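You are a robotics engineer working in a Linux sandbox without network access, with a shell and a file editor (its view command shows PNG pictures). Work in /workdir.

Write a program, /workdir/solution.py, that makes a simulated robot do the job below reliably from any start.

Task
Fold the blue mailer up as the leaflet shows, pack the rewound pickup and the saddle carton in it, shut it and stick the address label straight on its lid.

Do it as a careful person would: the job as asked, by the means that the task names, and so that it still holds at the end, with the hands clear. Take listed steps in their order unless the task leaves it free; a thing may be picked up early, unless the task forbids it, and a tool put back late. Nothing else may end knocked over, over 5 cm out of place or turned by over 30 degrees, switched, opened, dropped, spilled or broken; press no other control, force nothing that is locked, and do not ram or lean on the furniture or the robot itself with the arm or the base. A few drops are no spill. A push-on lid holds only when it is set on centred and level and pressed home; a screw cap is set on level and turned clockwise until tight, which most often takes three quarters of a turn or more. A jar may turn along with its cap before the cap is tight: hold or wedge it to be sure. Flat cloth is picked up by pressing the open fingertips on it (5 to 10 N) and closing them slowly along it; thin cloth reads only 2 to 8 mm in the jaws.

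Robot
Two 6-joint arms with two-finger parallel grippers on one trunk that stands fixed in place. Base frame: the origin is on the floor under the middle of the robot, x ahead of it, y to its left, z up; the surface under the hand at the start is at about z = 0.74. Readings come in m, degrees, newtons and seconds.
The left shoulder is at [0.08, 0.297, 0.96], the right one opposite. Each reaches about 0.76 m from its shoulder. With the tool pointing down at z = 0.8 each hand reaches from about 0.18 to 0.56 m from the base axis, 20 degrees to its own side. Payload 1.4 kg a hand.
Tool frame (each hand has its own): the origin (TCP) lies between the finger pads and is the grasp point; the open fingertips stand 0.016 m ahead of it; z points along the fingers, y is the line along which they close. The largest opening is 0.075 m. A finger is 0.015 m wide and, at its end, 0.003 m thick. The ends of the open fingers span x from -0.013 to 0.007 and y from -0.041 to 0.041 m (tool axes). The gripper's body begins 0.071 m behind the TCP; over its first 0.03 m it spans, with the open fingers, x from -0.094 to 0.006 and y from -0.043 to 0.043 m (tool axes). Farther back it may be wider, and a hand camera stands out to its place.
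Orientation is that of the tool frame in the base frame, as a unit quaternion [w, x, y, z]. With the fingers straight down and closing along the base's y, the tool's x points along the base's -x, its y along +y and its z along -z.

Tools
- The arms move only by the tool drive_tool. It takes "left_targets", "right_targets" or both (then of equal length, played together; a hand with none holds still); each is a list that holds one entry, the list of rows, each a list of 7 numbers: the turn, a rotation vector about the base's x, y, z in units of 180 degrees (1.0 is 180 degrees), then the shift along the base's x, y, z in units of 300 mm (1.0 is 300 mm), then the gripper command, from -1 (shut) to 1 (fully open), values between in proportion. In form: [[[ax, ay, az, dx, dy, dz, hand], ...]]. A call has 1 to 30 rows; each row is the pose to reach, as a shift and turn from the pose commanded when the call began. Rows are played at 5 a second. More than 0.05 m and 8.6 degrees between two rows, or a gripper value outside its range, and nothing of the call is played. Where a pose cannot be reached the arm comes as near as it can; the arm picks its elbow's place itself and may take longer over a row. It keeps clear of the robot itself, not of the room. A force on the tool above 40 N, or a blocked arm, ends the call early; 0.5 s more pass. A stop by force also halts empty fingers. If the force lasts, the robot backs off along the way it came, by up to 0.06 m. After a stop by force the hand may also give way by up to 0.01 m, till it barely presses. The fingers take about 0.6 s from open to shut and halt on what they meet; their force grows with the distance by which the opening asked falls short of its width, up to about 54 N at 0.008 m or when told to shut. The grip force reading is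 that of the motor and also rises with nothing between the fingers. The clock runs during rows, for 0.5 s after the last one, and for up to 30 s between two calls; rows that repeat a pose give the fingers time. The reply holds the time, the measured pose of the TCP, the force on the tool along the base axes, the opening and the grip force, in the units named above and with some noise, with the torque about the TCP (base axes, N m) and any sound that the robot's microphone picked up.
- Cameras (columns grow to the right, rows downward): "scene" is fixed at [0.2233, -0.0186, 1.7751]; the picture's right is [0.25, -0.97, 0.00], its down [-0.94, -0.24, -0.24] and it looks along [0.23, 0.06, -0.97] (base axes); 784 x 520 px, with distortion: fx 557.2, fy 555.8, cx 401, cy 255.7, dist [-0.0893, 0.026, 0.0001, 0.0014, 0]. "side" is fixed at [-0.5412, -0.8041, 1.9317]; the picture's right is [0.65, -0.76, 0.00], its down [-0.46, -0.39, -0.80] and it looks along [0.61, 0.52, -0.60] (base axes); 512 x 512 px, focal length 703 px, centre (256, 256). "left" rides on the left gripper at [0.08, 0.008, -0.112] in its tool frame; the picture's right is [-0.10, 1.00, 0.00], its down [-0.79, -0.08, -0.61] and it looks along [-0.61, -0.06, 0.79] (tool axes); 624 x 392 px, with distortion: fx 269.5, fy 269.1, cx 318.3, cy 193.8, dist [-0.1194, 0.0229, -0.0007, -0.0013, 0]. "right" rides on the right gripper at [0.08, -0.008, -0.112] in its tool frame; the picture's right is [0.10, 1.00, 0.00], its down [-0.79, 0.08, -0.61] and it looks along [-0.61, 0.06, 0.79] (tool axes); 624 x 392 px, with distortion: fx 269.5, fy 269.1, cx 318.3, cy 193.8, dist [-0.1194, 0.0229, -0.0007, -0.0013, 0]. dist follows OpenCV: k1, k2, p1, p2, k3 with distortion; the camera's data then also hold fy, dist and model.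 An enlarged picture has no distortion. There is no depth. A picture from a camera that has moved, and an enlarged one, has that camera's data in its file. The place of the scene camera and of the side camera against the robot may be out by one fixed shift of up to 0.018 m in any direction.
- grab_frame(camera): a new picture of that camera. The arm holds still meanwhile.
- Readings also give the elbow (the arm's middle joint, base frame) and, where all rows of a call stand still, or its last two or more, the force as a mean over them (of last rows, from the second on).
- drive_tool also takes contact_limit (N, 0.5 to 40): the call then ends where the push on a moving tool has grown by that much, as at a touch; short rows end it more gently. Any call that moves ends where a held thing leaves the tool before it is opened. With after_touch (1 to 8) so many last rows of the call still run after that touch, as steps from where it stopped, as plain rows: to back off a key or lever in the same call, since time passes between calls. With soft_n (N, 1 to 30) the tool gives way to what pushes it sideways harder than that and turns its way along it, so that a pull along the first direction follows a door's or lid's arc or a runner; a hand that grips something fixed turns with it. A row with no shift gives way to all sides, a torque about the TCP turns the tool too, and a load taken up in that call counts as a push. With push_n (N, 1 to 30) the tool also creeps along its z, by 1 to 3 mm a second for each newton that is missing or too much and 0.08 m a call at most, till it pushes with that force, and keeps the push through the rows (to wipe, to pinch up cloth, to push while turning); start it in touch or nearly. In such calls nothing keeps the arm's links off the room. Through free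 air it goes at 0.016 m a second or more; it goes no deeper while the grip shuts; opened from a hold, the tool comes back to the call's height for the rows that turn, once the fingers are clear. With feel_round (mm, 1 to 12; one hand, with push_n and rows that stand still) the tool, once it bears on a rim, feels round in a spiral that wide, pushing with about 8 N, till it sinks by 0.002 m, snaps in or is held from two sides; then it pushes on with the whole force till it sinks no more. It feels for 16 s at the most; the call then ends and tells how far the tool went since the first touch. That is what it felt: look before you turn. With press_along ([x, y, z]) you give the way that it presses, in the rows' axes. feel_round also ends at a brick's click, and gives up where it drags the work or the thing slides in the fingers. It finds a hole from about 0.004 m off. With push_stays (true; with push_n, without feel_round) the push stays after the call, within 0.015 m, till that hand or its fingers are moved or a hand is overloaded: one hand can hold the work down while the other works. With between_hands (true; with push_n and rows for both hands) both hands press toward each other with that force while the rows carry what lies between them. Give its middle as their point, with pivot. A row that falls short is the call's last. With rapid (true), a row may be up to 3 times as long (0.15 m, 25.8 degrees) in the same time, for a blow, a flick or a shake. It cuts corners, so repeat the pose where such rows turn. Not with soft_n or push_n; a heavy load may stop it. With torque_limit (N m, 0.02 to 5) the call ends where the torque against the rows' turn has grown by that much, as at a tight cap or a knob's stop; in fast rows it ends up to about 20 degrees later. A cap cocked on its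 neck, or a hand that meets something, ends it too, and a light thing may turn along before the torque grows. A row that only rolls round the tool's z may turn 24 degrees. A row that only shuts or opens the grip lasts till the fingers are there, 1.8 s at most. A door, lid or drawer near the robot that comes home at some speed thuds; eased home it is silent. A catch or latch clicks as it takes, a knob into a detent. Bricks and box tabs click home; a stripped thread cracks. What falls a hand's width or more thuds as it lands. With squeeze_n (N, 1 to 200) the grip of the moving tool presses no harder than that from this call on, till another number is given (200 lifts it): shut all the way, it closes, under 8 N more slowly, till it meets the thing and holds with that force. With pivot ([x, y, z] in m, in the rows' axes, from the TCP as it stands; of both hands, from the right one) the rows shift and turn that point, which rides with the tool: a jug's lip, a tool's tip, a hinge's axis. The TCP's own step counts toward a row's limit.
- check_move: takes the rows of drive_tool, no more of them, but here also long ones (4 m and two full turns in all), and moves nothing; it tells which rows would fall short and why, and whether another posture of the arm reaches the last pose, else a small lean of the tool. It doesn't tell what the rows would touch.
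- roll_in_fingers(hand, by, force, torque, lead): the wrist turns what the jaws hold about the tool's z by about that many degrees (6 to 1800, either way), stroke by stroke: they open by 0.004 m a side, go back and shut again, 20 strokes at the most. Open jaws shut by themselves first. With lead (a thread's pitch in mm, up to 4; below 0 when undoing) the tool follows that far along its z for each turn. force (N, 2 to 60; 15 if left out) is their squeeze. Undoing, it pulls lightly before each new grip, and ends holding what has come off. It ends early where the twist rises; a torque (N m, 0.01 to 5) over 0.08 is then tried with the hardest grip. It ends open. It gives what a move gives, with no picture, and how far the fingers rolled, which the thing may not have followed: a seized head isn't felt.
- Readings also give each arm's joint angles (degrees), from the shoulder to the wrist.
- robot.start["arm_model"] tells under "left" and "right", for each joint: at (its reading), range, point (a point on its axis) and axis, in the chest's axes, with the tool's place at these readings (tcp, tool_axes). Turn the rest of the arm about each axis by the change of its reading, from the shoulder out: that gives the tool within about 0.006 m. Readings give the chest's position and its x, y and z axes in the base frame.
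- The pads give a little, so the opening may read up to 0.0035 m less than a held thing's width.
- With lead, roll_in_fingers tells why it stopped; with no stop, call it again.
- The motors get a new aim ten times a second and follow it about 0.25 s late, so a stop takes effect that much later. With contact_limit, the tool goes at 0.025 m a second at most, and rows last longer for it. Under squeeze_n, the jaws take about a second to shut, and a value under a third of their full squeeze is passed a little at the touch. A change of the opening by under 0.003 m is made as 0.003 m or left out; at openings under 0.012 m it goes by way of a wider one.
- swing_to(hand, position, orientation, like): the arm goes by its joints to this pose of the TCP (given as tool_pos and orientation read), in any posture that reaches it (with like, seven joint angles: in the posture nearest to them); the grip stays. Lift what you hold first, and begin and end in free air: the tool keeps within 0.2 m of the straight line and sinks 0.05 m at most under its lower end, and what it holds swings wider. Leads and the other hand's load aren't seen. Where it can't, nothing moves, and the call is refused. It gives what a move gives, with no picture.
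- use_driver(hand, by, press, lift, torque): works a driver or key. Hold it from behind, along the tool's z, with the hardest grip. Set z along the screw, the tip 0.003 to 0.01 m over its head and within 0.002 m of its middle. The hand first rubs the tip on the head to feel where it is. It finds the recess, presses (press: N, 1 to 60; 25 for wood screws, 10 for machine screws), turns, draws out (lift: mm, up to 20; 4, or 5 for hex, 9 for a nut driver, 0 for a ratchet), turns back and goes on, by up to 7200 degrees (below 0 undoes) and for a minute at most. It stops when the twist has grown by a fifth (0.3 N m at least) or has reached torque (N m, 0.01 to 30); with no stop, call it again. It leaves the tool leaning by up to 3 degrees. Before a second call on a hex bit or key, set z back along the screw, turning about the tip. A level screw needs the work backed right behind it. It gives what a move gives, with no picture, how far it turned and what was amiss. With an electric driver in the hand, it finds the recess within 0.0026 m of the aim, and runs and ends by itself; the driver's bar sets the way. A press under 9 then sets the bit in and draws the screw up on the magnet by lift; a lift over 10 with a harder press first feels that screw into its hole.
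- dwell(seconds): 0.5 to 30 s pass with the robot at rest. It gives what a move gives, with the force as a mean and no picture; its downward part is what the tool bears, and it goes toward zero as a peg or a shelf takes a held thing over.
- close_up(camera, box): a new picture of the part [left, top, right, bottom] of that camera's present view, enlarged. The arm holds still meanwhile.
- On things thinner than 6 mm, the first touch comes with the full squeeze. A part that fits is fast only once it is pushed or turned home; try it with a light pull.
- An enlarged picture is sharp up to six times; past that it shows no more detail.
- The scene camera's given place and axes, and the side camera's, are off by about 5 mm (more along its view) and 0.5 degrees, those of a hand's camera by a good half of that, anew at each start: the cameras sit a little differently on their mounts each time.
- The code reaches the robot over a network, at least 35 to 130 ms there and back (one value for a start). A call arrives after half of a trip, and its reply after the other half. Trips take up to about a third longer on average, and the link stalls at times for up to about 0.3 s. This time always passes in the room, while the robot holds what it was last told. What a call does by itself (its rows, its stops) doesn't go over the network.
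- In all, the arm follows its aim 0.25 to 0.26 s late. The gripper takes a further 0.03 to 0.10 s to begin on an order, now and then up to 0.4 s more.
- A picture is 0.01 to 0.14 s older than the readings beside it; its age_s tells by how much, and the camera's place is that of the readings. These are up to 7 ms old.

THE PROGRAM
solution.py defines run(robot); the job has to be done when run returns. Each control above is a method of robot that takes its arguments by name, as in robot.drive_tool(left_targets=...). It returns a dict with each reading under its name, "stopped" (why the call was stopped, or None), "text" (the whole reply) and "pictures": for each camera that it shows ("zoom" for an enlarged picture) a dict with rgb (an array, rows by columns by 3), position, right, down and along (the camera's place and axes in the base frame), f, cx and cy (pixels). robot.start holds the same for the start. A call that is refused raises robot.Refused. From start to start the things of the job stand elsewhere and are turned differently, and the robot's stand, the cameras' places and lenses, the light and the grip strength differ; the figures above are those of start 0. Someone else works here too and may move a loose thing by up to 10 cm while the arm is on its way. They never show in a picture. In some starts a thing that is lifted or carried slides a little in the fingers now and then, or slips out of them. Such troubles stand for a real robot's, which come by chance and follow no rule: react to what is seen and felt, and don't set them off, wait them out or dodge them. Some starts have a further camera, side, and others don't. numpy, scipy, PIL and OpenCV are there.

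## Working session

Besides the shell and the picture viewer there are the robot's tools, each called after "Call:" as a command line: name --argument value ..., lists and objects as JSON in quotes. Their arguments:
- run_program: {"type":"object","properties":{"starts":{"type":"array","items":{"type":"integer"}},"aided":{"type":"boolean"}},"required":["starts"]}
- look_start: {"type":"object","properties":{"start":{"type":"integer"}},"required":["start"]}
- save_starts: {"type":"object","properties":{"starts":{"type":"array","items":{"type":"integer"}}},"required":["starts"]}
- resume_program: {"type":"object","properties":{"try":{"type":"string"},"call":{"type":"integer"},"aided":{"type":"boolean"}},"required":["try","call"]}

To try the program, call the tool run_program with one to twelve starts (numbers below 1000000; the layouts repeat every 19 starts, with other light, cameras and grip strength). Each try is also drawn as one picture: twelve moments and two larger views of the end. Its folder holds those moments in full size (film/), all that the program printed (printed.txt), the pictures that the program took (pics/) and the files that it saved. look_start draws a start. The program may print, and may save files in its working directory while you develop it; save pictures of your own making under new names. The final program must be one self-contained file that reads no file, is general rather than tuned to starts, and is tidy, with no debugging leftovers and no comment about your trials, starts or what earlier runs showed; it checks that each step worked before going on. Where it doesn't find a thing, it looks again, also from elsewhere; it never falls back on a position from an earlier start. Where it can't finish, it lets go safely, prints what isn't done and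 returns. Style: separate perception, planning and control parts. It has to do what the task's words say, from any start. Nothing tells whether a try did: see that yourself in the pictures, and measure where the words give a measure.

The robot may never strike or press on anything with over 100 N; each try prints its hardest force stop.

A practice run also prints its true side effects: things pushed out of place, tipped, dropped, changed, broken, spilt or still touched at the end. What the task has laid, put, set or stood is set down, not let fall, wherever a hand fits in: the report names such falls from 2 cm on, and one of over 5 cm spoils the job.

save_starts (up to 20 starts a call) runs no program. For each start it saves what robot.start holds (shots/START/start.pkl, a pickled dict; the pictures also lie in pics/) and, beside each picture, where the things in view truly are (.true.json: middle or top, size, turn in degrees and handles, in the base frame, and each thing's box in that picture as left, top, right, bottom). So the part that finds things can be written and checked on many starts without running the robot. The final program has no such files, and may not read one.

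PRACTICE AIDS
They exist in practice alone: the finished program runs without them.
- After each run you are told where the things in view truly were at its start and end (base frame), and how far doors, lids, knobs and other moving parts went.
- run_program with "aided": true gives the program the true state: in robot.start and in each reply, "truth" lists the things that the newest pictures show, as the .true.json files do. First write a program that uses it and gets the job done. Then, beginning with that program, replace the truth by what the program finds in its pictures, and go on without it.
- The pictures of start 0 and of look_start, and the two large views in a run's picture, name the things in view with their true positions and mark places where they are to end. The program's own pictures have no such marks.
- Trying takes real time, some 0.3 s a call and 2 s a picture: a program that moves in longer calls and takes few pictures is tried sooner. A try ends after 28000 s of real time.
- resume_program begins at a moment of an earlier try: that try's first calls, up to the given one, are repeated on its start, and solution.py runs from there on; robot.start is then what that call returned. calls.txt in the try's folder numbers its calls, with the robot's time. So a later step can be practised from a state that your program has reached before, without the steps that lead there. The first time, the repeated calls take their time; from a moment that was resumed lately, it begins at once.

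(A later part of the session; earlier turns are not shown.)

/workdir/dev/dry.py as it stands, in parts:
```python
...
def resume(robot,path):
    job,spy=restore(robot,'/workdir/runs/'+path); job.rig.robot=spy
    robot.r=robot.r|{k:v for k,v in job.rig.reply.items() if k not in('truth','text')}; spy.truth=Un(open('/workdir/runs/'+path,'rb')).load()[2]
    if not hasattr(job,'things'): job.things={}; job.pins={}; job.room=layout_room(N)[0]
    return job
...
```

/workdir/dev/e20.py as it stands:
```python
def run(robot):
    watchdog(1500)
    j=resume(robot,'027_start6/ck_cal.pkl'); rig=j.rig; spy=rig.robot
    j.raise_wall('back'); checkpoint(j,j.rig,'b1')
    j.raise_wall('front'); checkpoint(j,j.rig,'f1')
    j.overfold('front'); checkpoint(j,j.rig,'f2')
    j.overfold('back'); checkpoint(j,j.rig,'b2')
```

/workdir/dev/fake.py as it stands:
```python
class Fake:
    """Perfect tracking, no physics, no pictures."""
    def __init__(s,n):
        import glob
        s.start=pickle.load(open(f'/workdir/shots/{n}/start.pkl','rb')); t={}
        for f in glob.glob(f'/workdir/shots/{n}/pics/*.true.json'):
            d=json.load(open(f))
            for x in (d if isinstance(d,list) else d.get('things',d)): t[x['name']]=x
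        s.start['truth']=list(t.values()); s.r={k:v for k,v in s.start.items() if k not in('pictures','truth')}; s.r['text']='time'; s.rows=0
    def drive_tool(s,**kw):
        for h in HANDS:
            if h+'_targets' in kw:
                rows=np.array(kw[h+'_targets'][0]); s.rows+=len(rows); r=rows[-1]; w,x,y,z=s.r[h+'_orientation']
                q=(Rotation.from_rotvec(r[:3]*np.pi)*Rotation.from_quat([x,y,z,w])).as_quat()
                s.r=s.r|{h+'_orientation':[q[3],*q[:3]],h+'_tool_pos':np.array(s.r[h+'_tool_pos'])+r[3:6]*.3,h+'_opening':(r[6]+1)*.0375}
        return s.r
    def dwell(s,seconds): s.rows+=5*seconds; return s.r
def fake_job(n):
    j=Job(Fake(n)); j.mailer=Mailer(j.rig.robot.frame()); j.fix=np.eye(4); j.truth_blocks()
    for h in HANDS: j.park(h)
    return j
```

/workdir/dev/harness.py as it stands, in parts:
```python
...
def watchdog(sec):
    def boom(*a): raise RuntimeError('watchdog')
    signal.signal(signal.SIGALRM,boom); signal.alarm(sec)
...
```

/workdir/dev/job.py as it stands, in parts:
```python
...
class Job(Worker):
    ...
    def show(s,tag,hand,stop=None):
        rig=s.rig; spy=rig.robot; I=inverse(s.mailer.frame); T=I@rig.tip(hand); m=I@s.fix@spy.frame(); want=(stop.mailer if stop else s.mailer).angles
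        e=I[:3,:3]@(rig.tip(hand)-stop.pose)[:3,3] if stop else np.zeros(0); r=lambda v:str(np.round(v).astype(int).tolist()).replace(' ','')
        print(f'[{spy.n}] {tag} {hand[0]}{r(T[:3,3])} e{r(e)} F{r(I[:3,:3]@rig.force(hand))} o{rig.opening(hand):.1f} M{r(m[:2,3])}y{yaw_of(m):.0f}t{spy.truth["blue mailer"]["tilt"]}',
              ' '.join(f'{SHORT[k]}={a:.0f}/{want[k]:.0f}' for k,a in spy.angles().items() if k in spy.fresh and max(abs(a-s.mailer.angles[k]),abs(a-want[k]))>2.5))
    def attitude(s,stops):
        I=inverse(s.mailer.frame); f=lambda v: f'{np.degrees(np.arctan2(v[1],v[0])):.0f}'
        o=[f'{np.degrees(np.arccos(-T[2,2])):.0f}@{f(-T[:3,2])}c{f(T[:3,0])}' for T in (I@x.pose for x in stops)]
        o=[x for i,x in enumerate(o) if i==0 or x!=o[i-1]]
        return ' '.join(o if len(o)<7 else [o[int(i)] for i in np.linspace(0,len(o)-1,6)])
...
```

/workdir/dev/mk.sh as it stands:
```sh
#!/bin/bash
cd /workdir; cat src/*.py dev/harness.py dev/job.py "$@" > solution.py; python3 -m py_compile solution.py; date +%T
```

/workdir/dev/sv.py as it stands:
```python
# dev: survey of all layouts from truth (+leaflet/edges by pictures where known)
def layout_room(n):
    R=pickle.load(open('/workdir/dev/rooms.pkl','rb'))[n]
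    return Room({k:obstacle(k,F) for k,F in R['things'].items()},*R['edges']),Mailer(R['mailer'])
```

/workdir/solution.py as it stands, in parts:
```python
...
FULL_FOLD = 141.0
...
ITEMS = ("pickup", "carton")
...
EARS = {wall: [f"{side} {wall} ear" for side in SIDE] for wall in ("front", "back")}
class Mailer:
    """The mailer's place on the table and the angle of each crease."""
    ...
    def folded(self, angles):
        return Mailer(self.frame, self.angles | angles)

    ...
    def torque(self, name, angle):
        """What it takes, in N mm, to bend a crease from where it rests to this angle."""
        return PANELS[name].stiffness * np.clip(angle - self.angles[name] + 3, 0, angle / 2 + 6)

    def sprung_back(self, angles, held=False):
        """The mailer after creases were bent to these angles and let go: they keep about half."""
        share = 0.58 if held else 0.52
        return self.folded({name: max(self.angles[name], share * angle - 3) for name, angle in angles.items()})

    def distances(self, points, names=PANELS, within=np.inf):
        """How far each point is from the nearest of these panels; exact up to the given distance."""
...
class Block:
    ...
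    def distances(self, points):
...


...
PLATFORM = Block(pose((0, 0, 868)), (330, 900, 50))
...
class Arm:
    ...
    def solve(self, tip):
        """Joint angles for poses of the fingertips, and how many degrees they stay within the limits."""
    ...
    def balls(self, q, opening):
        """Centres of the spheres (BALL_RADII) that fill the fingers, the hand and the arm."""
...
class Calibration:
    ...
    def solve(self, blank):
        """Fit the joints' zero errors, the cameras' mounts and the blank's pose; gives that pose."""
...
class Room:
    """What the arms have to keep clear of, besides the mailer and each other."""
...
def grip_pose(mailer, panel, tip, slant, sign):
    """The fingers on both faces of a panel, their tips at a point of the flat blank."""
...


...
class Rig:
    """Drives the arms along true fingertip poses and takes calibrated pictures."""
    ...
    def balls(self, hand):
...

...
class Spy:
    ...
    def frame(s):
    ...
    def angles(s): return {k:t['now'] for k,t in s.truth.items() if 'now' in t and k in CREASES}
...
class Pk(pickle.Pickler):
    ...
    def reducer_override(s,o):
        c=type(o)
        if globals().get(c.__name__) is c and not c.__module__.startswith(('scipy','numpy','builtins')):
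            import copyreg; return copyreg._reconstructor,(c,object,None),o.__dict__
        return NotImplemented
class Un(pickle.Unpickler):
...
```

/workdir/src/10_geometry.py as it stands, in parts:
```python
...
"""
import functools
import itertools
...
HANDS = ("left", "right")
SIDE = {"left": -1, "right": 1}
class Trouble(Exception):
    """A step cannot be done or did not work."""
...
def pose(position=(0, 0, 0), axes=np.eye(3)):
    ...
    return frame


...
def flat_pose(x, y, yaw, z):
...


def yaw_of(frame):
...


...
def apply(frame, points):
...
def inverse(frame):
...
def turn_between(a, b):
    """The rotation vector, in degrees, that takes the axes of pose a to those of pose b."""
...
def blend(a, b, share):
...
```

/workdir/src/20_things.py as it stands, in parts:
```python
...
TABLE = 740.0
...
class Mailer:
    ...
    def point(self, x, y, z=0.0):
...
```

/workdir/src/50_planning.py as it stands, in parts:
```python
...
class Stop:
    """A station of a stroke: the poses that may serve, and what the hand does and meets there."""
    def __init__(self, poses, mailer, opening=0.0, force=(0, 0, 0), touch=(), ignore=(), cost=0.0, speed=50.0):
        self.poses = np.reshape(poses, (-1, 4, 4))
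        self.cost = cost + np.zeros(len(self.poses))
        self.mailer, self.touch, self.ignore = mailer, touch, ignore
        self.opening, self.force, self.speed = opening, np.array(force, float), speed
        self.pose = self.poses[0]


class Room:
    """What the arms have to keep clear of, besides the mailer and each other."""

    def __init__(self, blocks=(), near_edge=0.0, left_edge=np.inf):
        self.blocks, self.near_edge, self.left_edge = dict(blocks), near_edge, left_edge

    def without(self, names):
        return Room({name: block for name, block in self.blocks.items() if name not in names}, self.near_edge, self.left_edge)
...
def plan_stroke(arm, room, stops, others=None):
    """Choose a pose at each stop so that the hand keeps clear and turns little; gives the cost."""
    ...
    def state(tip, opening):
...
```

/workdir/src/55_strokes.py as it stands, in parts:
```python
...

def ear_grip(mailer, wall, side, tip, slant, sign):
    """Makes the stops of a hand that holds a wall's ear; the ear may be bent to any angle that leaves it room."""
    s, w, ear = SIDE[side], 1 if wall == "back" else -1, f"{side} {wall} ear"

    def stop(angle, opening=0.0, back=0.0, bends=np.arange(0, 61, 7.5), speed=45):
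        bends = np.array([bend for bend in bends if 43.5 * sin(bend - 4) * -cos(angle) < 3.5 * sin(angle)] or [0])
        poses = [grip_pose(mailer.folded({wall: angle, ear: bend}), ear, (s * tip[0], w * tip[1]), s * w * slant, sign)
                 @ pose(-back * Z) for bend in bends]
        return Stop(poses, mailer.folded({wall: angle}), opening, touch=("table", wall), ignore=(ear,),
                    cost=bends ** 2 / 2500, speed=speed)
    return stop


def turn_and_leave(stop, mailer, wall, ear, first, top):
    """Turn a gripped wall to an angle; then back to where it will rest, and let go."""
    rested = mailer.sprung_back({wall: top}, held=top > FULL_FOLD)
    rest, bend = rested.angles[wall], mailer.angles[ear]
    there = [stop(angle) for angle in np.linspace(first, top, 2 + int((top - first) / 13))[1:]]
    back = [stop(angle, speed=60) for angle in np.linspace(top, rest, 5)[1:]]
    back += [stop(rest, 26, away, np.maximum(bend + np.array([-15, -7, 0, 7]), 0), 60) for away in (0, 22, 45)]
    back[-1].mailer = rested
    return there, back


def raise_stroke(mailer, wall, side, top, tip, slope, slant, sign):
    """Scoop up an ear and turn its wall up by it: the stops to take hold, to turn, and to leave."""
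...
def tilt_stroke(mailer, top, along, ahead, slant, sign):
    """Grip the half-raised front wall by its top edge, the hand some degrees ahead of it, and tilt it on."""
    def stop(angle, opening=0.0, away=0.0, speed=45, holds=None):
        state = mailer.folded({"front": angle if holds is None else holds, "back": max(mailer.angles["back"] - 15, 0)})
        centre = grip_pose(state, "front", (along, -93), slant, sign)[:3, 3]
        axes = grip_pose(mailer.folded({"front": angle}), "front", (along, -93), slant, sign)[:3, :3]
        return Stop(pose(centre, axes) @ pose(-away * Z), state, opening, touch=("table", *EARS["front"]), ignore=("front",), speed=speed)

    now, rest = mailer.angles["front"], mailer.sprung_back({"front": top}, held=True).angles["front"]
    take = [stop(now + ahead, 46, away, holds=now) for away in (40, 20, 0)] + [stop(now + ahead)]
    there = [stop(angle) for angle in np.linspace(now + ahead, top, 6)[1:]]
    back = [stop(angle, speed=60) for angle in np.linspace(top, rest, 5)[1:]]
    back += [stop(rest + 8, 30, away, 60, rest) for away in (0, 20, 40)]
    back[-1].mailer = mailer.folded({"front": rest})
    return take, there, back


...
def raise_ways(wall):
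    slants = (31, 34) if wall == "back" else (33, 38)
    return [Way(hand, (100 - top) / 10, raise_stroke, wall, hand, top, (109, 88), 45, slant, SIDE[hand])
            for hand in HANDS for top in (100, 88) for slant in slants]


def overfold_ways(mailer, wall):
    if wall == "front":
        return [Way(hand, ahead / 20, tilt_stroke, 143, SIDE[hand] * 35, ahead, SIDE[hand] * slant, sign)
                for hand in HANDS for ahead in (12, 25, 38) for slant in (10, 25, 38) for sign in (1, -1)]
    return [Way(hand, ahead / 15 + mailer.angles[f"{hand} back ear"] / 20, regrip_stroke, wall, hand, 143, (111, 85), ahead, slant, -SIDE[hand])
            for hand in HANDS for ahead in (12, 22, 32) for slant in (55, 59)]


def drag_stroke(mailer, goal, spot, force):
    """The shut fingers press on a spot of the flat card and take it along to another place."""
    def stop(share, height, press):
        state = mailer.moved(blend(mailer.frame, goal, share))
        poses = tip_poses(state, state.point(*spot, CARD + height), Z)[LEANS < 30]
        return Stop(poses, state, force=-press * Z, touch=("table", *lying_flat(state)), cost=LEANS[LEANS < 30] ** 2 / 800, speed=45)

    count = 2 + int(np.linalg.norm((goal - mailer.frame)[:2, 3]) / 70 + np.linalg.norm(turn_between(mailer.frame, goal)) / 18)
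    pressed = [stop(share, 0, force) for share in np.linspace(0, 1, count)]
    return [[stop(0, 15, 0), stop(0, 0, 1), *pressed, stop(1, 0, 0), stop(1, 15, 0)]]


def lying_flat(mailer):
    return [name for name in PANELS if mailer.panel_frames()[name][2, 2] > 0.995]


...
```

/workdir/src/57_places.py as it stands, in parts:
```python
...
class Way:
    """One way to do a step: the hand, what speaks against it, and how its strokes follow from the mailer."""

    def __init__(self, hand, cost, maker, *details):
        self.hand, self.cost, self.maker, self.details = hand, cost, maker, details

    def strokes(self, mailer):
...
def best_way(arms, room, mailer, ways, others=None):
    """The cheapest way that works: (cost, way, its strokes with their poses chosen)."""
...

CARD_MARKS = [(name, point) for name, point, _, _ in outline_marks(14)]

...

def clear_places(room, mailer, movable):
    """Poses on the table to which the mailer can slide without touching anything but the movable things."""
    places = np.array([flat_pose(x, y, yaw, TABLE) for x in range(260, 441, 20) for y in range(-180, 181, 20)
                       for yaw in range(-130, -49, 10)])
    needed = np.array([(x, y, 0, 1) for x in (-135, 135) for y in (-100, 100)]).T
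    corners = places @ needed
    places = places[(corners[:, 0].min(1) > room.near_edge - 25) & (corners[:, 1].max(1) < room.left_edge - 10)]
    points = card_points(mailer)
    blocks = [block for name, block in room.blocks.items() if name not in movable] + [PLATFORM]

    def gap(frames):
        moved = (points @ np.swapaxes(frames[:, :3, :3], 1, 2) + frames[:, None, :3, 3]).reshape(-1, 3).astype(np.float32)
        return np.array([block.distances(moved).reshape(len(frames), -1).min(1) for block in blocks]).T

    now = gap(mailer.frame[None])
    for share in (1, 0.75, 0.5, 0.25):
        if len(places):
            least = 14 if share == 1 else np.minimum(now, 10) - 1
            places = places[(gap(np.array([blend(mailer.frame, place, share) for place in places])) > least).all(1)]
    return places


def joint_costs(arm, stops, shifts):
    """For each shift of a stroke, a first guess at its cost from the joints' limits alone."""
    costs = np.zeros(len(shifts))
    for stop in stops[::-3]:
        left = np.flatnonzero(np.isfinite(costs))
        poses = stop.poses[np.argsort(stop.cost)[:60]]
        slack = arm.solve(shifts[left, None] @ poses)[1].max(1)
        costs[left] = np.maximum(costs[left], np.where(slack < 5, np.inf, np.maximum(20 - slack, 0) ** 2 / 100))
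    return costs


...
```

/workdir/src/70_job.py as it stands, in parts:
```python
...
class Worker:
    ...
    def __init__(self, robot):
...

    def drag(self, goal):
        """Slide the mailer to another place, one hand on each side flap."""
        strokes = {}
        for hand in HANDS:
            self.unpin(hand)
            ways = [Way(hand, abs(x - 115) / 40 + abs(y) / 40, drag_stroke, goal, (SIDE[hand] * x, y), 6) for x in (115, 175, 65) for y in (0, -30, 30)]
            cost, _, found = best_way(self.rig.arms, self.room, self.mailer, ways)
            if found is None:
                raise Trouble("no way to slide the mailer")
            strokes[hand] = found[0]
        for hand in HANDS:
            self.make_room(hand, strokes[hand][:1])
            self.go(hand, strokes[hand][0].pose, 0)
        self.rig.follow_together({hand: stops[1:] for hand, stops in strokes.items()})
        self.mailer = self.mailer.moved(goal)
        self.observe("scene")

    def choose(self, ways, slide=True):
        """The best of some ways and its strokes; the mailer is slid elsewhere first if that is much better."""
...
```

Call:
resume_program --try "027_start6" --call 34 --aided true

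```text
start 6: the program ran to its end; ended at 135 s after 46 calls; force stops 0; side effects: none; picture: runs/030_start6/film.png
truly, at the start (base frame, m): blue mailer middle [0.386, -0.112, 0.741], turned -69.0 degrees; rewound pickup middle [0.363, 0.195, 0.748], turned -5.0 degrees; blue mailer inside top [0.39, -0.11, 0.743], turned -69.0 degrees; saddle carton middle [0.483, 0.137, 0.748], turned -30.0 degrees; address label middle [0.448, -0.36, 0.815], turned -127.0 degrees; blue mailer left inner wall middle [0.323, 0.053, 0.741], turned to -0.0 degrees (shut 90.0, open 0.0); blue mailer right front ear middle [0.349, -0.236, 0.741], turned to -0.0 degrees (shut 90.0, open 0.0); blue mailer left wall top middle [0.334, 0.023, 0.741], turned to -0.0 degrees (shut 90.0, open 0.0); blue mailer left outer wall middle [0.346, -0.007, 0.741], turned to -0.0 degrees (shut 90.0, open 0.0); blue mailer front wall middle [0.311, -0.141, 0.741], turned to 0.0 degrees (shut 90.0, open 0.0); blue mailer right outer wall middle [0.426, -0.217, 0.741], turned to -0.0 degrees (shut 90.0, open 0.0); blue mailer right wall top middle [0.438, -0.247, 0.741], turned to -0.0 degrees (shut 90.0, open 0.0); blue mailer left back ear middle [0.423, 0.012, 0.741], turned to 0.0 degrees (shut 90.0, open 0.0); blue mailer left front ear middle [0.276, -0.045, 0.741], turned to -0.0 degrees (shut 90.0, open 0.0); blue mailer right inner wall middle [0.449, -0.277, 0.741], turned to -0.0 degrees (shut 90.0, open 0.0); blue mailer right back ear middle [0.497, -0.179, 0.741], turned to 0.0 degrees (shut 90.0, open 0.0)
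truly, at the end (base frame, m): blue mailer middle [0.385, -0.116, 0.742], turned -69.0 degrees; rewound pickup middle [0.363, 0.195, 0.748], turned -5.0 degrees; blue mailer inside top [0.389, -0.115, 0.743], turned -69.0 degrees; saddle carton middle [0.483, 0.137, 0.748], turned -30.0 degrees; address label middle [0.448, -0.36, 0.815], turned -127.0 degrees; blue mailer back wall middle [0.461, -0.088, 0.742], turned to -0.0 degrees (shut 90.0, open 0.0); blue mailer left outer wall middle [0.345, -0.011, 0.742], turned to 0.0 degrees (shut 90.0, open 0.0); blue mailer left back ear middle [0.423, 0.007, 0.742], turned to 0.0 degrees (shut 90.0, open 0.0); blue mailer front wall middle [0.31, -0.145, 0.742], turned to 0.1 degrees (shut 90.0, open 0.0); blue mailer left wall top middle [0.334, 0.019, 0.742], turned to 0.0 degrees (shut 90.0, open 0.0); blue mailer right back ear middle [0.496, -0.184, 0.742], turned to 0.1 degrees (shut 90.0, open 0.0); blue mailer right outer wall middle [0.425, -0.221, 0.742], turned to 0.0 degrees (shut 90.0, open 0.0); blue mailer lid middle [0.534, -0.06, 0.741], turned to 0.0 degrees (shut 90.0, open 0.0); blue mailer left front ear middle [0.275, -0.049, 0.742], turned to 0.0 degrees (shut 90.0, open 0.0); blue mailer left lid wing middle [0.501, 0.028, 0.742], turned to 0.0 degrees (shut 90.0, open 0.0); blue mailer right front ear middle [0.348, -0.24, 0.742], turned to 0.1 degrees (shut 90.0, open 0.0)
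truly, parts that move: blue mailer left inner wall turns from 90 (shut) to 0 (open) degrees: -0 at the start, -0 to -0 on the way, 0 at the end; blue mailer right front ear turns from 90 (shut) to 0 (open) degrees: -0 at the start, -0 to 0.1 on the way, 0.1 at the end; blue mailer left wall top turns from 90 (shut) to 0 (open) degrees: -0 at the start, -0 to -0 on the way, 0 at the end; blue mailer left outer wall turns from 90 (shut) to 0 (open) degrees: -0 at the start, -0 to 0.1 on the way, 0 at the end; blue mailer front wall turns from 90 (shut) to 0 (open) degrees: 0 at the start, 0 to 0.1 on the way, 0.1 at the end; blue mailer right outer wall turns from 90 (shut) to 0 (open) degrees: -0 at the start, -0 to 0.1 on the way, 0 at the end; blue mailer right wall top turns from 90 (shut) to 0 (open) degrees: -0 at the start, -0 to -0 on the way, 0 at the end; blue mailer left back ear turns from 90 (shut) to 0 (open) degrees: 0 at the start, 0 to 0 on the way, 0 at the end
(0, 0, 0, 3) hand [-2.3 21.6  0. ] z 2.4 mailer [-1.9 11. ] -1 [-0.8  0.   1.7] [-2.1 -1.9  1.9]
(0, 0, 0, 8) hand [  1.7 -11.1   0. ] z 1.6 mailer [  0.9 -10. ] 1 [-0.1 -1.   7.2] [1.7 4.  7.1]
(0, 0, 0, 16) hand [-1.   3.1 -0.1] z 0.7 mailer [-1.  5.] 0 [-0.2  0.2 15.8] [-0.4 -5.4 15.5]
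(0, 0, 20, 8) hand [ 1.7 -9.4  0.4] z 1.7 mailer [  0.9 -10. ] 0 [2.  1.1 7.9] [1.1 4.4 6.7]
(15, 0, 0, 8) hand [-0.9  9.1  0.2] z 0.7 mailer [0. 5.] 0 [2.1 0.  7.5] [-2.3 -5.6  7.8]
(0, 15, 0, 8) hand [  2.1 -11.    0.1] z 0.9 mailer [-0. -9.] 0 [3.4 0.5 5. ] [1.7 4.3 6.8]
(0, -15, 0, 8) hand [-0.9  3.5 -0.1] z 1.6 mailer [0. 5.] 0 [-0.6 -0.4  7.7] [-1.2 -5.1 10.1]
(0, 0, 60, 8) hand [  2.  -10.9   1.6] z 1.6 mailer [ 1. -9.] 0 [ 2.1 -0.1  7.9] [3.  3.6 7.2]
(4, 0, 20, 8) hand [-0.9  9.7 -0.2] z 1.1 mailer [-1.  8.] 0 [-1.8 -0.9  7.7] [-0.5 -5.1  8. ]
```

```bash
cd /workdir && python3 - <<'E'
p='/workdir/src/55_strokes.py'; s=open(p).read()
s=s.replace('''        return Stop(poses, state, force=-press * Z, touch''','''        ahead = apply(blend(mailer.frame, goal, share + 0.01), (*spot, 0)) - state.point(*spot)
        push = press * (0.36 * (press > 1) * ahead / (np.linalg.norm(ahead) + 0.05) - Z)
        return Stop(poses, state, force=push, touch''')
open(p,'w').write(s)
p='/workdir/src/70_job.py'; s=open(p).read()
s=s.replace("(SIDE[hand] * x, y), 6)","(SIDE[hand] * x, y), 8)")
open(p,'w').write(s)
E
cat > dev/e21.py <<'E'
def run(robot):
    watchdog(600)
    j=resume(robot,'028_start6/ck_b1.pkl'); rig=j.rig; spy=rig.robot
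    ft=rig.follow_together
    def spyft(st,*a,**k):
        if len(st)<2: return ft(st,*a,**k)
        print({h:j.attitude(x) for h,x in st.items()})
        for i in range(len(st['left'])):
            ft({h:x[i:i+1] for h,x in st.items()})
            for h in HANDS: j.show(str(i),h,st[h][i])
    rig.follow_together=spyft
    j.drag(flat_pose(400,-140,-110,TABLE))
E
dev/mk.sh dev/e21.py
```

```text
22:18:15
```

Call:
resume_program --try "028_start6" --call 55 --aided true

```text
start 6: the program ran to its end; ended at 135 s after 10 calls; force stops 0; side effects: none; picture: runs/031_start6/film.png
truly, at the start (base frame, m): blue mailer middle [0.386, -0.112, 0.741], turned -69.0 degrees; rewound pickup middle [0.363, 0.195, 0.748], turned -5.0 degrees; blue mailer inside top [0.39, -0.11, 0.743], turned -69.0 degrees; saddle carton middle [0.483, 0.137, 0.748], turned -30.0 degrees; address label middle [0.448, -0.36, 0.815], turned -127.0 degrees; blue mailer left inner wall middle [0.323, 0.053, 0.741], turned to -0.0 degrees (shut 90.0, open 0.0); blue mailer right front ear middle [0.349, -0.236, 0.741], turned to -0.0 degrees (shut 90.0, open 0.0); blue mailer left wall top middle [0.334, 0.023, 0.741], turned to -0.0 degrees (shut 90.0, open 0.0); blue mailer left outer wall middle [0.346, -0.007, 0.741], turned to -0.0 degrees (shut 90.0, open 0.0); blue mailer front wall middle [0.311, -0.141, 0.741], turned to 0.0 degrees (shut 90.0, open 0.0); blue mailer right outer wall middle [0.426, -0.217, 0.741], turned to -0.0 degrees (shut 90.0, open 0.0); blue mailer right wall top middle [0.438, -0.247, 0.741], turned to -0.0 degrees (shut 90.0, open 0.0); blue mailer left back ear middle [0.423, 0.012, 0.741], turned to 0.0 degrees (shut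 90.0, open 0.0); blue mailer left front ear middle [0.276, -0.045, 0.741], turned to -0.0 degrees (shut 90.0, open 0.0); blue mailer right inner wall middle [0.449, -0.277, 0.741], turned to -0.0 degrees (shut 90.0, open 0.0); blue mailer right back ear middle [0.497, -0.179, 0.741], turned to 0.0 degrees (shut 90.0, open 0.0)
truly, at the end (base frame, m): blue mailer middle [0.399, -0.113, 0.741], turned -82.0 degrees; rewound pickup middle [0.363, 0.195, 0.748], turned -5.0 degrees; blue mailer inside top [0.403, -0.113, 0.743], turned -82.0 degrees; saddle carton middle [0.483, 0.137, 0.748], turned -30.0 degrees; address label middle [0.448, -0.36, 0.815], turned -127.0 degrees; blue mailer left back ear middle [0.454, -0.003, 0.763], turned to 13.4 degrees (shut 90.0, open 0.0); blue mailer right front ear middle [0.335, -0.226, 0.742], turned to 1.0 degrees (shut 90.0, open 0.0); blue mailer right outer wall middle [0.415, -0.225, 0.742], turned to 0.0 degrees (shut 90.0, open 0.0); blue mailer left outer wall middle [0.383, -0.002, 0.742], turned to 0.0 degrees (shut 90.0, open 0.0); blue mailer right wall top middle [0.42, -0.257, 0.742], turned to 0.3 degrees (shut 90.0, open 0.0); blue mailer right inner wall middle [0.424, -0.288, 0.742], turned to 0.2 degrees (shut 90.0, open 0.0); blue mailer back wall middle [0.473, -0.103, 0.76], turned to 38.3 degrees (shut 90.0, open 0.0); blue mailer left wall top middle [0.379, 0.03, 0.742], turned to 0.6 degrees (shut 90.0, open 0.0); blue mailer left lid wing middle [0.521, -0.002, 0.808], turned to 0.0 degrees (shut 90.0, open 0.0); blue mailer left inner wall middle [0.374, 0.061, 0.742], turned to -0.0 degrees (shut 90.0, open 0.0); blue mailer lid middle [0.534, -0.094, 0.808], turned to -0.3 degrees (shut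 90.0, open 0.0)
truly, parts that move: blue mailer left inner wall turns from 90 (shut) to 0 (open) degrees: -0 at the start, -0 to -0 on the way, -0 at the end; blue mailer right front ear turns from 90 (shut) to 0 (open) degrees: -0 at the start, -0 to 1.2 on the way, 1 at the end; blue mailer left wall top turns from 90 (shut) to 0 (open) degrees: -0 at the start, -0 to 0.6 on the way, 0.6 at the end; blue mailer left outer wall turns from 90 (shut) to 0 (open) degrees: -0 at the start, -0 to 0.3 on the way, 0 at the end; blue mailer front wall turns from 90 (shut) to 0 (open) degrees: 0 at the start, 0 to 3.5 on the way, 1.3 at the end; blue mailer right outer wall turns from 90 (shut) to 0 (open) degrees: -0 at the start, -0 to 0.5 on the way, 0 at the end; blue mailer right wall top turns from 90 (shut) to 0 (open) degrees: -0 at the start, -0 to 0.5 on the way, 0.3 at the end; blue mailer left back ear turns from 90 (shut) to 0 (open) degrees: 0 at the start, 0 to 45.1 on the way, 13.4 at the end
drag to [ 400. -140.] -110 from [ 388.8 -121.5] -65
{'left': '0@-180c90 0@-180c98 0@-180c105 0@-180c113', 'right': '0@-180c-113 0@-180c-105 0@-180c-97 0@-180c-90'}
[58] 0 l[-115,0,3] e[0,0,1] F[0,1,2] o0.0 M[0,0]y-0t0 
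[58] 0 r[116,1,4] e[1,1,1] F[0,1,1] o0.0 M[0,0]y-0t0 
[59] 1 l[-116,1,3] e[-1,1,0] F[2,-1,7] o0.0 M[0,0]y-0t0 
[59] 1 r[117,-4,1] e[2,-4,-1] F[-1,0,8] o0.0 M[0,0]y-0t0 
[60] 2 l[-111,18,2] e[-7,-13,0] F[-5,-6,8] o0.0 M[0,2]y-2t0 
[60] 2 r[117,-15,2] e[-1,14,-1] F[1,8,6] o0.0 M[0,2]y-2t0 
[61] 3 l[-97,41,2] e[-11,-17,-1] F[-5,-6,9] o0.0 M[2,5]y-8t0 back=39/42
[61] 3 r[114,-39,2] e[-1,17,-1] F[1,6,6] o0.0 M[2,5]y-8t0 back=39/42
[62] 4 l[-77,66,1] e[-17,-18,-1] F[-8,-5,8] o0.0 M[1,7]y-10t0 back=39/42
[62] 4 r[105,-54,2] e[2,24,0] F[1,2,6] o0.0 M[1,7]y-10t0 back=39/42
[63] 5 l[-63,78,2] e[-3,-5,0] F[-1,-1,1] o0.0 M[-2,9]y-17t0 lbe=13/17 back=38/42
[63] 5 r[103,-75,3] e[0,3,1] F[0,0,1] o0.0 M[-2,9]y-17t0 lbe=13/17 back=38/42
[64] 6 l[-62,79,11] e[-2,-4,-7] F[-9,-4,1] o0.0 M[-2,9]y-17t0 lbe=13/17 back=38/42
[64] 6 r[102,-80,15] e[-1,-2,-3] F[-1,-1,-1] o0.0 M[-2,9]y-17t0 lbe=13/17 back=38/42
  moved [-21.6 -12.3] 27.7
[65] seen back=38 lbe=13
```

```bash
cd /workdir && python3 - <<'E'
p='/workdir/src/50_planning.py'; s=open(p).read()
s=s.replace('''        self.pose = self.poses[0]

''','''        self.pose = self.poses[0]

    def at(self, frame):
        """The same stop with the mailer lying elsewhere."""
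        shift, moved = frame @ inverse(self.mailer.frame), copy.copy(self)
        moved.poses, moved.pose, moved.force = shift @ self.poses, shift @ self.pose, shift[:3, :3] @ self.force
        moved.mailer = self.mailer.moved(frame)
        return moved

''',1)
open(p,'w').write(s)
p='/workdir/src/10_geometry.py'; s=open(p).read(); s=s.replace('import functools','import copy\nimport functools'); open(p,'w').write(s)

p='/workdir/src/55_strokes.py'; s=open(p).read()
s=s.replace('''        return Stop(poses, mailer.folded({wall: angle}), opening, touch=("table", wall), ignore=(ear,),
                    cost=bends ** 2 / 2500, speed=speed)''','''        return Stop(poses, mailer.folded({wall: angle}), opening, hold_down(mailer, wall, angle, opening), ("table", wall), (ear,),
                    bends ** 2 / 2500, speed)''')
s=s.replace('''def ear_grip(''','''def hold_down(mailer, wall, angle, opening):
    """The force with which a hand that turns a wall has to keep the base on the table."""
    return -Z * (0 if opening else 0.7 + mailer.torque(wall, angle) / 80)


def ear_grip(''')
s=s.replace('''    back += [stop(rest, 26, away, np.maximum(bend + np.array([-15, -7, 0, 7]), 0), 60) for away in (0, 22, 45)]
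    back[-1].mailer = rested
    return there, back
''','''    for part, share in zip(back, (0.75, 0.5, 0.25, 0)):
        part.force = share * there[-1].force - (1 - share) * 0.7 * Z
    leave = [stop(rest, 26, away, np.maximum(bend + np.array([-15, -7, 0, 7]), 0), 60) for away in (0, 22, 45)]
    leave[-1].mailer = rested
    return there, back, leave
''')
s=s.replace("rested = mailer.sprung_back({wall: top}, held=top > FULL_FOLD)","rested = mailer.sprung_back({wall: top}, held=True)")
s=s.replace('''        return Stop(pose(centre, axes) @ pose(-away * Z), state, opening, touch=("table", *EARS["front"]), ignore=("front",), speed=speed)''',
'''        return Stop(pose(centre, axes) @ pose(-away * Z), state, opening, hold_down(mailer, "front", angle, opening),
                    ("table", *EARS["front"]), ("front",), speed=speed)''')
s=s.replace('''    back += [stop(rest + 8, 30, away, 60, rest) for away in (0, 20, 40)]
    back[-1].mailer = mailer.folded({"front": rest})
    return take, there, back''','''    for part, share in zip(back, (0.75, 0.5, 0.25, 0)):
        part.force = share * there[-1].force - (1 - share) * 0.7 * Z
    leave = [stop(rest + 8, 30, away, 60, rest) for away in (0, 20, 40)]
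    leave[-1].mailer = mailer.folded({"front": rest})
    return take, there, back, leave''')
a=s.index('def drag_stroke'); b=s.index('def lying_flat')
s=s[:a]+'''def carry(stop, goal):
    """Stops that slide the mailer to another place while the hand holds it as at this stop."""
    start = stop.mailer.frame
    count = int(np.ceil(np.linalg.norm((goal - start)[:2, 3]) / 50 + np.linalg.norm(turn_between(start, goal)) / 14 - 0.01))
    return [stop.at(blend(start, goal, (i + 1) / count)) for i in range(count)]


'''+s[b:]
open(p,'w').write(s)

p='/workdir/src/57_places.py'; s=open(p).read()
s=s.replace('''def clear_places(room, mailer, movable):
    """Poses on the table to which the mailer can slide without touching anything but the movable things."""''','''def clear_places(room, mailer):
    """Poses on the table to which the mailer can slide without touching anything, its own first."""''')
s=s.replace("[block for name, block in room.blocks.items() if name not in movable] + [PLATFORM]","[*room.blocks.values(), PLATFORM]")
s=s.replace('''    return places


def joint''','''    return np.concatenate([mailer.frame[None], places])


def joint''')
a=s.index('def joint_costs')
s=s[:a]+'''def joint_costs(arm, stops, places):
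    """For each place of the mailer, a first guess at a stroke's cost from the joints' limits and the platform."""
    costs, shifts = np.zeros(len(places)), places @ inverse(stops[0].mailer.frame)
    for stop in stops[:1] + stops[:0:-3]:
        left = np.flatnonzero(np.isfinite(costs))
        poses = shifts[left, None] @ stop.poses[np.argsort(stop.cost)[:60]]
        outline = (poses[..., None, :3, 3] + HAND_OUTLINE @ np.swapaxes(poses[..., :3, :3], -1, -2)).reshape(-1, 3)
        clear = PLATFORM.distances(outline).reshape(*poses.shape[:2], len(HAND_OUTLINE)).min(-1) > 26
        slack = np.where(clear, arm.solve(poses)[1], 0).max(1)
        costs[left] = np.maximum(costs[left], np.where(slack < 5, np.inf, np.maximum(20 - slack, 0) ** 2 / 100))
    return costs


def find_place(arms, room, mailer, needs):
    """Where to slide the mailer so that each need is met by one of its (way, stops): (cost, pose, ways)."""
    places = clear_places(room, mailer)
    apart = np.linalg.norm(places[:, None, :2, 3] - places[:, :2, 3], axis=-1) + 150 * np.linalg.norm(places[:, None, :2, 0] - places[:, :2, 0], axis=-1)
    travel = apart[0] / 200 + 0.5 * (apart[0] > 0)
    guesses = [np.array([way.cost + joint_costs(arms[way.hand], stops, places) for way, stops in need]) for need in needs]
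    best, found = (np.inf, None, None), 0
    for _ in range(150):
        totals = travel + sum(guess.min(0) for guess in guesses)
        k = totals.argmin()
        if totals[k] >= best[0] or found > 5:
            break
        cost, ways = travel[k], []
        for need, guess in zip(needs, guesses):
            i = guess[:, k].argmin()
            way, stops = need[i]
            ways.append(way)
            cost += way.cost + plan_stroke(arms[way.hand], room, [stop.at(places[k]) for stop in stops])
            if not np.isfinite(cost):
                guess[i] += 0.1 + 0.5 * (apart[k] < 45)
                guess[:, apart[k] < 45] += 0.05
                guess[i, k] = np.inf
                break
        else:
            best, found, travel[k] = min(best, (cost, places[k], ways), key=lambda x: x[0]), found + 1, np.inf
    return best


def plan_turn(arms, room, mailer, ways, next_ways):
    """How to turn a wall: the way, where the mailer is slid for the turn, and where it is left for the next step."""
    best = (np.inf, None, None, None)
    for hand in HANDS:
        strokes = {way: way.strokes(mailer) for way in ways if way.hand == hand}
        taking = {way: plan_stroke(arms[hand], room, parts[0]) for way, parts in strokes.items()}
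        need = [(Way(hand, way.cost + taking[way], way.maker, *way.details), there + back)
                for way, (_, there, back, _) in strokes.items() if np.isfinite(taking[way])]
        cost, turning, found = find_place(arms, room, mailer, [need]) if need else (np.inf, None, None)
        if cost < best[0]:
            way = found[0]
            _, _, back, leave = way.strokes(mailer.moved(turning))
            after = leave[-1].mailer
            needs = [[(way, back[-1:] + leave)]] + ([[(w, w.strokes(after)[0]) for w in next_ways(after)]] if next_ways else [])
            more, leaving, _ = find_place(arms, room, after, needs)
            best = min(best, (cost + more, way, turning, leaving), key=lambda x: x[0])
    return best


def carried_strokes(way, mailer, turning, leaving):
    """A way's strokes to take hold, to turn and to leave, with the mailer slid along between them."""
    take, there, back, leave = way.strokes(mailer)
    there, back, leave = [stop.at(turning) for stop in there], [stop.at(turning) for stop in back], [stop.at(leaving) for stop in leave]
    return [take, carry(take[-1], turning) + there, back + carry(back[-1], leaving) + leave]


'''
s=s.replace('''CARD_MARKS =''','''HAND_OUTLINE = np.array([(x, y, -104) for x in (-81, -7) for y in (-30, 30)] + [(87, 0, -138), (-44, 0, -140), (-44, 0, -181)])
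CARD_MARKS =''')
open(p,'w').write(s)
p='/workdir/src/70_job.py'; s=open(p).read()
a=s.index('    def drag(')
s=s[:a]+'''    def choose(self, ways):
        """The best of some ways and its strokes."""
        cost, way, strokes = best_way(self.rig.arms, self.room, self.mailer, ways)
        if way is None:
            raise Trouble("no way to reach the card")
        return way, strokes


'''
open(p,'w').write(s)
E
cat > dev/b1.py <<'E'
import sys
exec(open('/workdir/solution.py').read()); exec(open('/workdir/dev/fake.py').read()); exec(open('/workdir/dev/sv.py').read())
arms=Rig(Fake(10)).arms
P=lambda F:f'{F[0,3]:.0f},{F[1,3]:.0f},{yaw_of(F):.0f}'
steps=[lambda m:raise_ways('back'),lambda m:raise_ways('front'),lambda m:overfold_ways(m,'front'),lambda m:overfold_ways(m,'back'),None]
for n in map(int,sys.argv[1:]):
    room,m=layout_room(n); o=f'{n}:'; t=time.time()
    if os.environ.get('NOITEMS'): room=room.without(ITEMS)
    for a,b in zip(steps,steps[1:]):
        c,w,B,C=plan_turn(arms,room,m,a(m),b)
        if w is None: o+=' NONE'; break
        st=carried_strokes(w,m,B,C); c2=plan_stroke(arms[w.hand],room,sum(st,[]))
        o+=f' | {w.hand[0]} {"=" if np.allclose(B,m.frame) else P(B)} > {"=" if np.allclose(B,C) else P(C)} {c:.1f}/{c2:.1f}'; m=st[-1][-1].mailer
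    print(o,f'{time.time()-t:.0f}s',flush=True)
E
dev/mk.sh dev/e20.py; export NOITEMS=1
(timeout 400 python3 dev/b1.py 0 1 2 3 4 5 6 7 8 9 > /tmp/o1 2>&1 &  timeout 400 python3 dev/b1.py 10 11 12 13 14 15 16 17 18 > /tmp/o2 2>&1; wait); cat /tmp/o1 /tmp/o2
```

```text
22:21:24
0: | l 360,100,-70 > = 7.4/1.8 | r = > = 5.1/1.3 | r 360,100,-120 > 360,100,-110 6.1/inf | l = > = 5.1/0.7 7s
1: NONE 0s
2: | l 300,60,-80 > 340,60,-60 8.5/1.9 | r 320,120,-60 > = 4.1/0.8 | r 340,120,-110 > 320,80,-80 5.6/inf | r = > = 2.6/0.6 7s
3: | l = > 380,-120,-60 6.8/1.8 | r 360,-60,-60 > = 4.2/0.9 | l 360,-120,-60 > 360,-100,-90 7.9/0.6 | r = > = 3.0/0.9 7s
4: | l 260,-60,-90 > 400,-20,-80 12.5/1.7 | r 400,60,-80 > = 4.2/0.8 | r 400,60,-120 > 320,20,-90 5.4/0.6 | r 320,20,-80 > = 3.6/0.7 9s
5: NONE 0s
6: | l = > = 6.4/1.9 | r 440,0,-70 > = 4.8/0.9 | r 440,0,-130 > 420,0,-90 5.5/0.6 | r = > = 2.7/0.5 8s
7: NONE 0s
8: | l 260,-40,-90 > 320,80,-60 9.2/2.0 NONE 3s
9: NONE 0s
10: NONE 0s
11: | l = > 420,-140,-90 8.7/1.7 | l 420,-140,-110 > = 6.4/1.3 | l 440,-140,-50 > 360,-80,-90 5.9/0.5 | r = > = 3.2/0.8 8s
12: NONE 0s
13: NONE 0s
14: NONE 0s
15: | l = > 360,60,-70 8.2/2.0 | r 360,140,-70 > = 6.0/1.2 | r 360,140,-120 > 360,140,-100 6.1/inf | l = > = 4.8/0.6 8s
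16: | l = > = 6.1/1.9 | r 360,60,-60 > = 4.4/0.8 | r 380,60,-130 > 340,40,-80 5.9/inf | r = > = 2.5/0.5 9s
17: | r 340,-20,-110 > 380,-20,-110 7.9/1.8 | l = > = 3.2/0.9 NONE 6s
18: | l = > 320,40,-60 8.5/2.2 NONE 3s
```

```bash
cd /workdir && cat > dev/b6.py <<'E'
import sys
exec(open('/workdir/solution.py').read()); exec(open('/workdir/dev/fake.py').read())
arm=Rig(Fake(10)).arms['left']; room=Room()
C=[('tuck',(-45,238),al) for al in (30,50,70,90,110)]+[('lid',(-60,172),al) for al in (60,75,90,105)]+[('back',(-68,85),al) for al in (35,45,60)]
for panel,tip,al in C:
  for sg in (1,-1):
   for ahead in (0,25):
    o=''
    for yaw in (-120,-105,-90,-75,-60):
      o+=' |'
      for x in (260,320,380):
        best=[]
        for y in (-100,0,100):
            m=Mailer(flat_pose(x,y,yaw,TABLE),{'back':50+ahead}); T=grip_pose(m,panel,tip,al,sg); T=np.array([T,T@pose(-45*Z)]); q,js=arm.solve(T)
            best.append((js.min()>8) and room.slack(arm.balls(q,0),m,('table',),('tuck','lid','left wing','back','left back ear')).min()>0)
        o+=str(sum(best))
    if any(c in o for c in '123'): print(panel,al,sg,ahead,o)
E
timeout 500 python3 dev/b6.py
```

```text
tuck 30 1 25  |000 |000 |000 |110 |000
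tuck 30 -1 0  |000 |000 |000 |000 |200
tuck 30 -1 25  |000 |000 |200 |330 |333
tuck 50 1 0  |000 |000 |000 |000 |100
tuck 50 1 25  |000 |100 |101 |111 |000
tuck 50 -1 0  |000 |000 |000 |210 |222
tuck 50 -1 25  |000 |100 |220 |333 |333
tuck 70 1 25  |000 |000 |100 |000 |000
tuck 70 -1 0  |000 |000 |000 |111 |111
tuck 70 -1 25  |000 |100 |111 |222 |233
tuck 90 -1 0  |000 |000 |000 |011 |000
tuck 90 -1 25  |000 |000 |100 |001 |000
lid 60 1 0  |000 |000 |100 |110 |100
lid 60 1 25  |000 |110 |121 |111 |000
lid 60 -1 0  |000 |000 |210 |222 |333
lid 60 -1 25  |000 |210 |332 |333 |333
lid 75 -1 0  |000 |000 |000 |111 |011
lid 75 -1 25  |000 |000 |110 |211 |022
back 35 1 0  |000 |000 |200 |110 |100
back 35 1 25  |300 |230 |122 |111 |000
back 35 -1 0  |000 |000 |200 |331 |333
back 35 -1 25  |300 |330 |333 |333 |333
back 45 1 25  |300 |232 |122 |111 |000
back 45 -1 0  |000 |000 |210 |332 |333
back 45 -1 25  |200 |330 |333 |333 |033
```

```bash
cd /workdir && python3 - <<'E'
p='/workdir/src/57_places.py'; s=open(p).read()
a=s.index('def plan_turn')
s=s[:a]+'''def carried(way, goal):
    """A way of gripping the card, with the mailer slid to another place as soon as it is held."""
    def strokes(mailer):
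        take, there, *rest = way.strokes(mailer)
        return take, carry(take[-1], goal) + [stop.at(goal) for stop in there], *([stop.at(goal) for stop in part] for part in rest)
    return Way(way.hand, way.cost, strokes, kind=way.kind)


def place_for(arms, room, mailer, steps):
    """Where the mailer lies best for the first of some steps, and for as many of the next as may be."""
    needs, state = [], mailer
    for step in steps:
        needs.append([(way, sum(way.strokes(state), [])) for way in step(state)])
        state = needs[-1][0][1][-1].mailer
    found = [find_place(arms, room, mailer, needs[:count]) for count in range(1, len(needs) + 1)]
    return min(enumerate(found), key=lambda entry: entry[1][0] - 4.5 * entry[0])[1][:2]


'''
s=s.replace('''    def __init__(self, hand, cost, maker, *details):
        self.hand, self.cost, self.maker, self.details = hand, cost, maker, details
''','''    def __init__(self, hand, cost, maker, *details, kind=None):
        self.hand, self.cost, self.maker, self.details, self.kind = hand, cost, maker, details, kind
''')
open(p,'w').write(s)
p='/workdir/src/55_strokes.py'; s=open(p).read()
s=s.replace('''    return [Way(hand, (100 - top) / 10, raise_stroke, wall, hand, top, (109, 88), 45, slant, SIDE[hand])
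''','''    return [Way(hand, (100 - top) / 10, raise_stroke, wall, hand, top, (109, 88), 45, slant, SIDE[hand], kind=wall)
''')
s=s.replace('''def carry(stop''','''def ear_hold_stroke(mailer, wall, side, slant, sign):
    """Scoop up the ear of a flat wall just to have a hold on the mailer."""
    take = raise_stroke(mailer, wall, side, 0, (105, 80), 45, slant, sign)[0]
    held = take[-1]
    leave = [Stop(held.pose @ pose(-away * Z), held.mailer, 18, touch=held.touch, ignore=held.ignore) for away in (0, 20, 45)]
    leave[-1].mailer = mailer.sprung_back({f"{side} {wall} ear": 45})
    return take, [], [], leave


def holding_ways(mailer):
    """Ways to take hold of the mailer in order to slide it."""
    ways = []
    for hand, (wall, angle) in itertools.product(HANDS, ((wall, mailer.angles[wall]) for wall in EARS)):
        s = SIDE[hand]
        if angle < 12:
            ways += [Way(hand, 3 + abs(slant) / 30, ear_hold_stroke, wall, hand, slant, s, kind=wall) for slant in (0, 20, -15)]
        elif wall == "front":
            ways += [Way(hand, 0.3, tilt_stroke, max(angle, 88), s * 30, max(88 - angle, 0), s * slant, sign)
                     for slant in (0, 25) for sign in (1, -1)]
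        elif mailer.angles[f"{hand} back ear"] < 30:
            ways += [Way(hand, 1, regrip_stroke, wall, hand, max(angle, 76), (68, 85), max(76 - angle, 0), slant, s) for slant in (35, 45)]
    return ways


def carry(stop''')
s=s.replace('''    return [Way(hand, ahead / 20, tilt_stroke''','''    return [Way(hand, ahead / 40, tilt_stroke''').replace("return [Way(hand, ahead / 20, tilt","return [Way(hand, ahead / 40, tilt").replace("Way(hand, ahead / 15 + mailer","Way(hand, ahead / 25 + mailer")
open(p,'w').write(s)
p='/workdir/src/70_job.py'; s=open(p).read()
s=s.rstrip('\n')+'''

    def way_for(self, *steps):
        """The way to do the first of some steps. The mailer is slid to a better place on the way, or beforehand."""
        arms = self.rig.arms
        for attempt in range(4):
            ways = steps[0](self.mailer)
            cost, way, _ = best_way(arms, self.room, self.mailer, ways)
            if cost < 4 + attempt:
                return way
            better, goal = place_for(arms, self.room, self.mailer, steps)
            if goal is None or np.allclose(goal, self.mailer.frame):
                break
            sliding = best_way(arms, self.room, self.mailer, [carried(way, goal) for way in ways])
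            if sliding[0] < 5:
                return sliding[1]
            self.slide(goal)
        if way is None:
            raise Trouble("no place for the mailer where the card can be reached")
        return way

    def slide(self, goal):
        """Take the mailer by the card and slide it to another place, or as near to it as one grip allows."""
        for share in (1, 0.75, 0.5, 0.3):
            ways = [carried(way, blend(self.mailer.frame, goal, share)) for way in holding_ways(self.mailer)]
            way = best_way(self.rig.arms, self.room, self.mailer, ways)[1]
            if way:
                return self.grip_and_turn(way, 0)
        raise Trouble("no way to slide the mailer")


'''
open(p,'w').write(s)
E
cat > dev/b1.py <<'E'
import sys
exec(open('/workdir/solution.py').read()); exec(open('/workdir/dev/fake.py').read()); exec(open('/workdir/dev/sv.py').read())
P=lambda F:f'{F[0,3]:.0f},{F[1,3]:.0f},{yaw_of(F):.0f}'
steps=[lambda m:raise_ways('back'),lambda m:raise_ways('front'),lambda m:overfold_ways(m,'front'),lambda m:overfold_ways(m,'back')]
class W(Worker):
    def grip_and_turn(s,way,hold):
        c,_,st=best_way(s.rig.arms,s.room,s.mailer,[way]); m=st[-1][-1].mailer
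        s.o+=f' {"" if hold else "slide "}{way.hand[0]}{"" if np.allclose(m.frame,s.mailer.frame) else " "+P(m.frame)} {c:.1f}'; s.mailer=m
for n in map(int,sys.argv[1:]):
    j=W(Fake(10)); j.room,j.mailer=layout_room(n); j.o=f'{n}:'; t=time.time()
    if os.environ.get('NOITEMS'): j.room=j.room.without(ITEMS)
    try:
        for i in range(4): j.o+=' |'; j.grip_and_turn(j.way_for(*steps[i:]),1)
    except Trouble as e: j.o+=f' {e}'
    print(j.o,f'{time.time()-t:.0f}s',flush=True)
E
dev/mk.sh dev/e20.py; export NOITEMS=1
(timeout 500 python3 dev/b1.py 0 1 2 3 4 5 6 7 8 9 > /tmp/o1 2>&1 &  timeout 500 python3 dev/b1.py 10 11 12 13 14 15 16 17 18 > /tmp/o2 2>&1; wait); cat /tmp/o1 /tmp/o2
```

```text
22:23:53
0: | l 3.7 | r 2.0 | slide l 440,40,-50 0.4 l 0.9 | slide l 320,60,-80 0.4 r 1.1 7s
1: | slide l 340,80,-60 3.3 l 2.5 | r 0.9 | no place for the mailer where the card can be reached 13s
2: | slide r 360,140,-110 3.4 r 1.9 | l 1.3 | r 420,140,-130 1.1 | slide r 400,140,-80 0.5 l 1.0 20s
3: | l 1.9 | slide r 360,-80,-60 3.4 r 1.0 | l 420,-80,-50 1.4 | slide l 420,-80,-100 0.5 r 1.1 18s
4: | l 260,-60,-90 3.0 | no way to slide the mailer 16s
5: | slide r 360,140,-110 3.3 r 1.9 | l 1.3 | r 420,140,-130 1.1 | slide r 400,140,-80 0.5 l 1.0 17s
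6: | l 1.9 | no way to slide the mailer 14s
7: | slide r 254,-19,-85 4.1 l 2.3 | no way to slide the mailer 18s
8: | l 2.5 | no way to slide the mailer 11s
9: | slide r 360,140,-120 3.3 r 1.9 | l 2.1 | slide l 440,140,-130 0.4 r 0.9 | slide r 420,120,-80 0.4 l 1.0 21s
10: | slide r 360,120,-110 3.3 r 1.9 | l 1.3 | r 420,120,-130 1.1 | slide r 420,120,-80 0.5 l 1.0 27s
11: | l 1.9 | no way to slide the mailer 13s
12: | slide l 360,60,-110 3.3 r 1.9 | l 1.3 | r 420,60,-130 1.3 | slide r 380,60,-90 0.4 l 1.0 20s
13: | slide l 360,-180,-70 3.8 l 1.9 | r 1.3 | no place for the mailer where the card can be reached 19s
14: | slide l 260,-60,-90 3.3 l 1.9 | no way to slide the mailer 23s
15: | l 2.1 | no way to slide the mailer 13s
16: | l 1.9 | slide r 373,-74,-73 4.1 slide r 393,-78,-93 3.4 slide l 400,-80,-100 3.3 l 0.9 | no place for the mailer where the card can be reached 40s
17: | r 360,0,-120 1.8 | l 0.9 | r 420,60,-130 1.5 | slide r 380,60,-90 0.4 l 1.0 25s
18: | l 1.9 | no way to slide the mailer 12s
```

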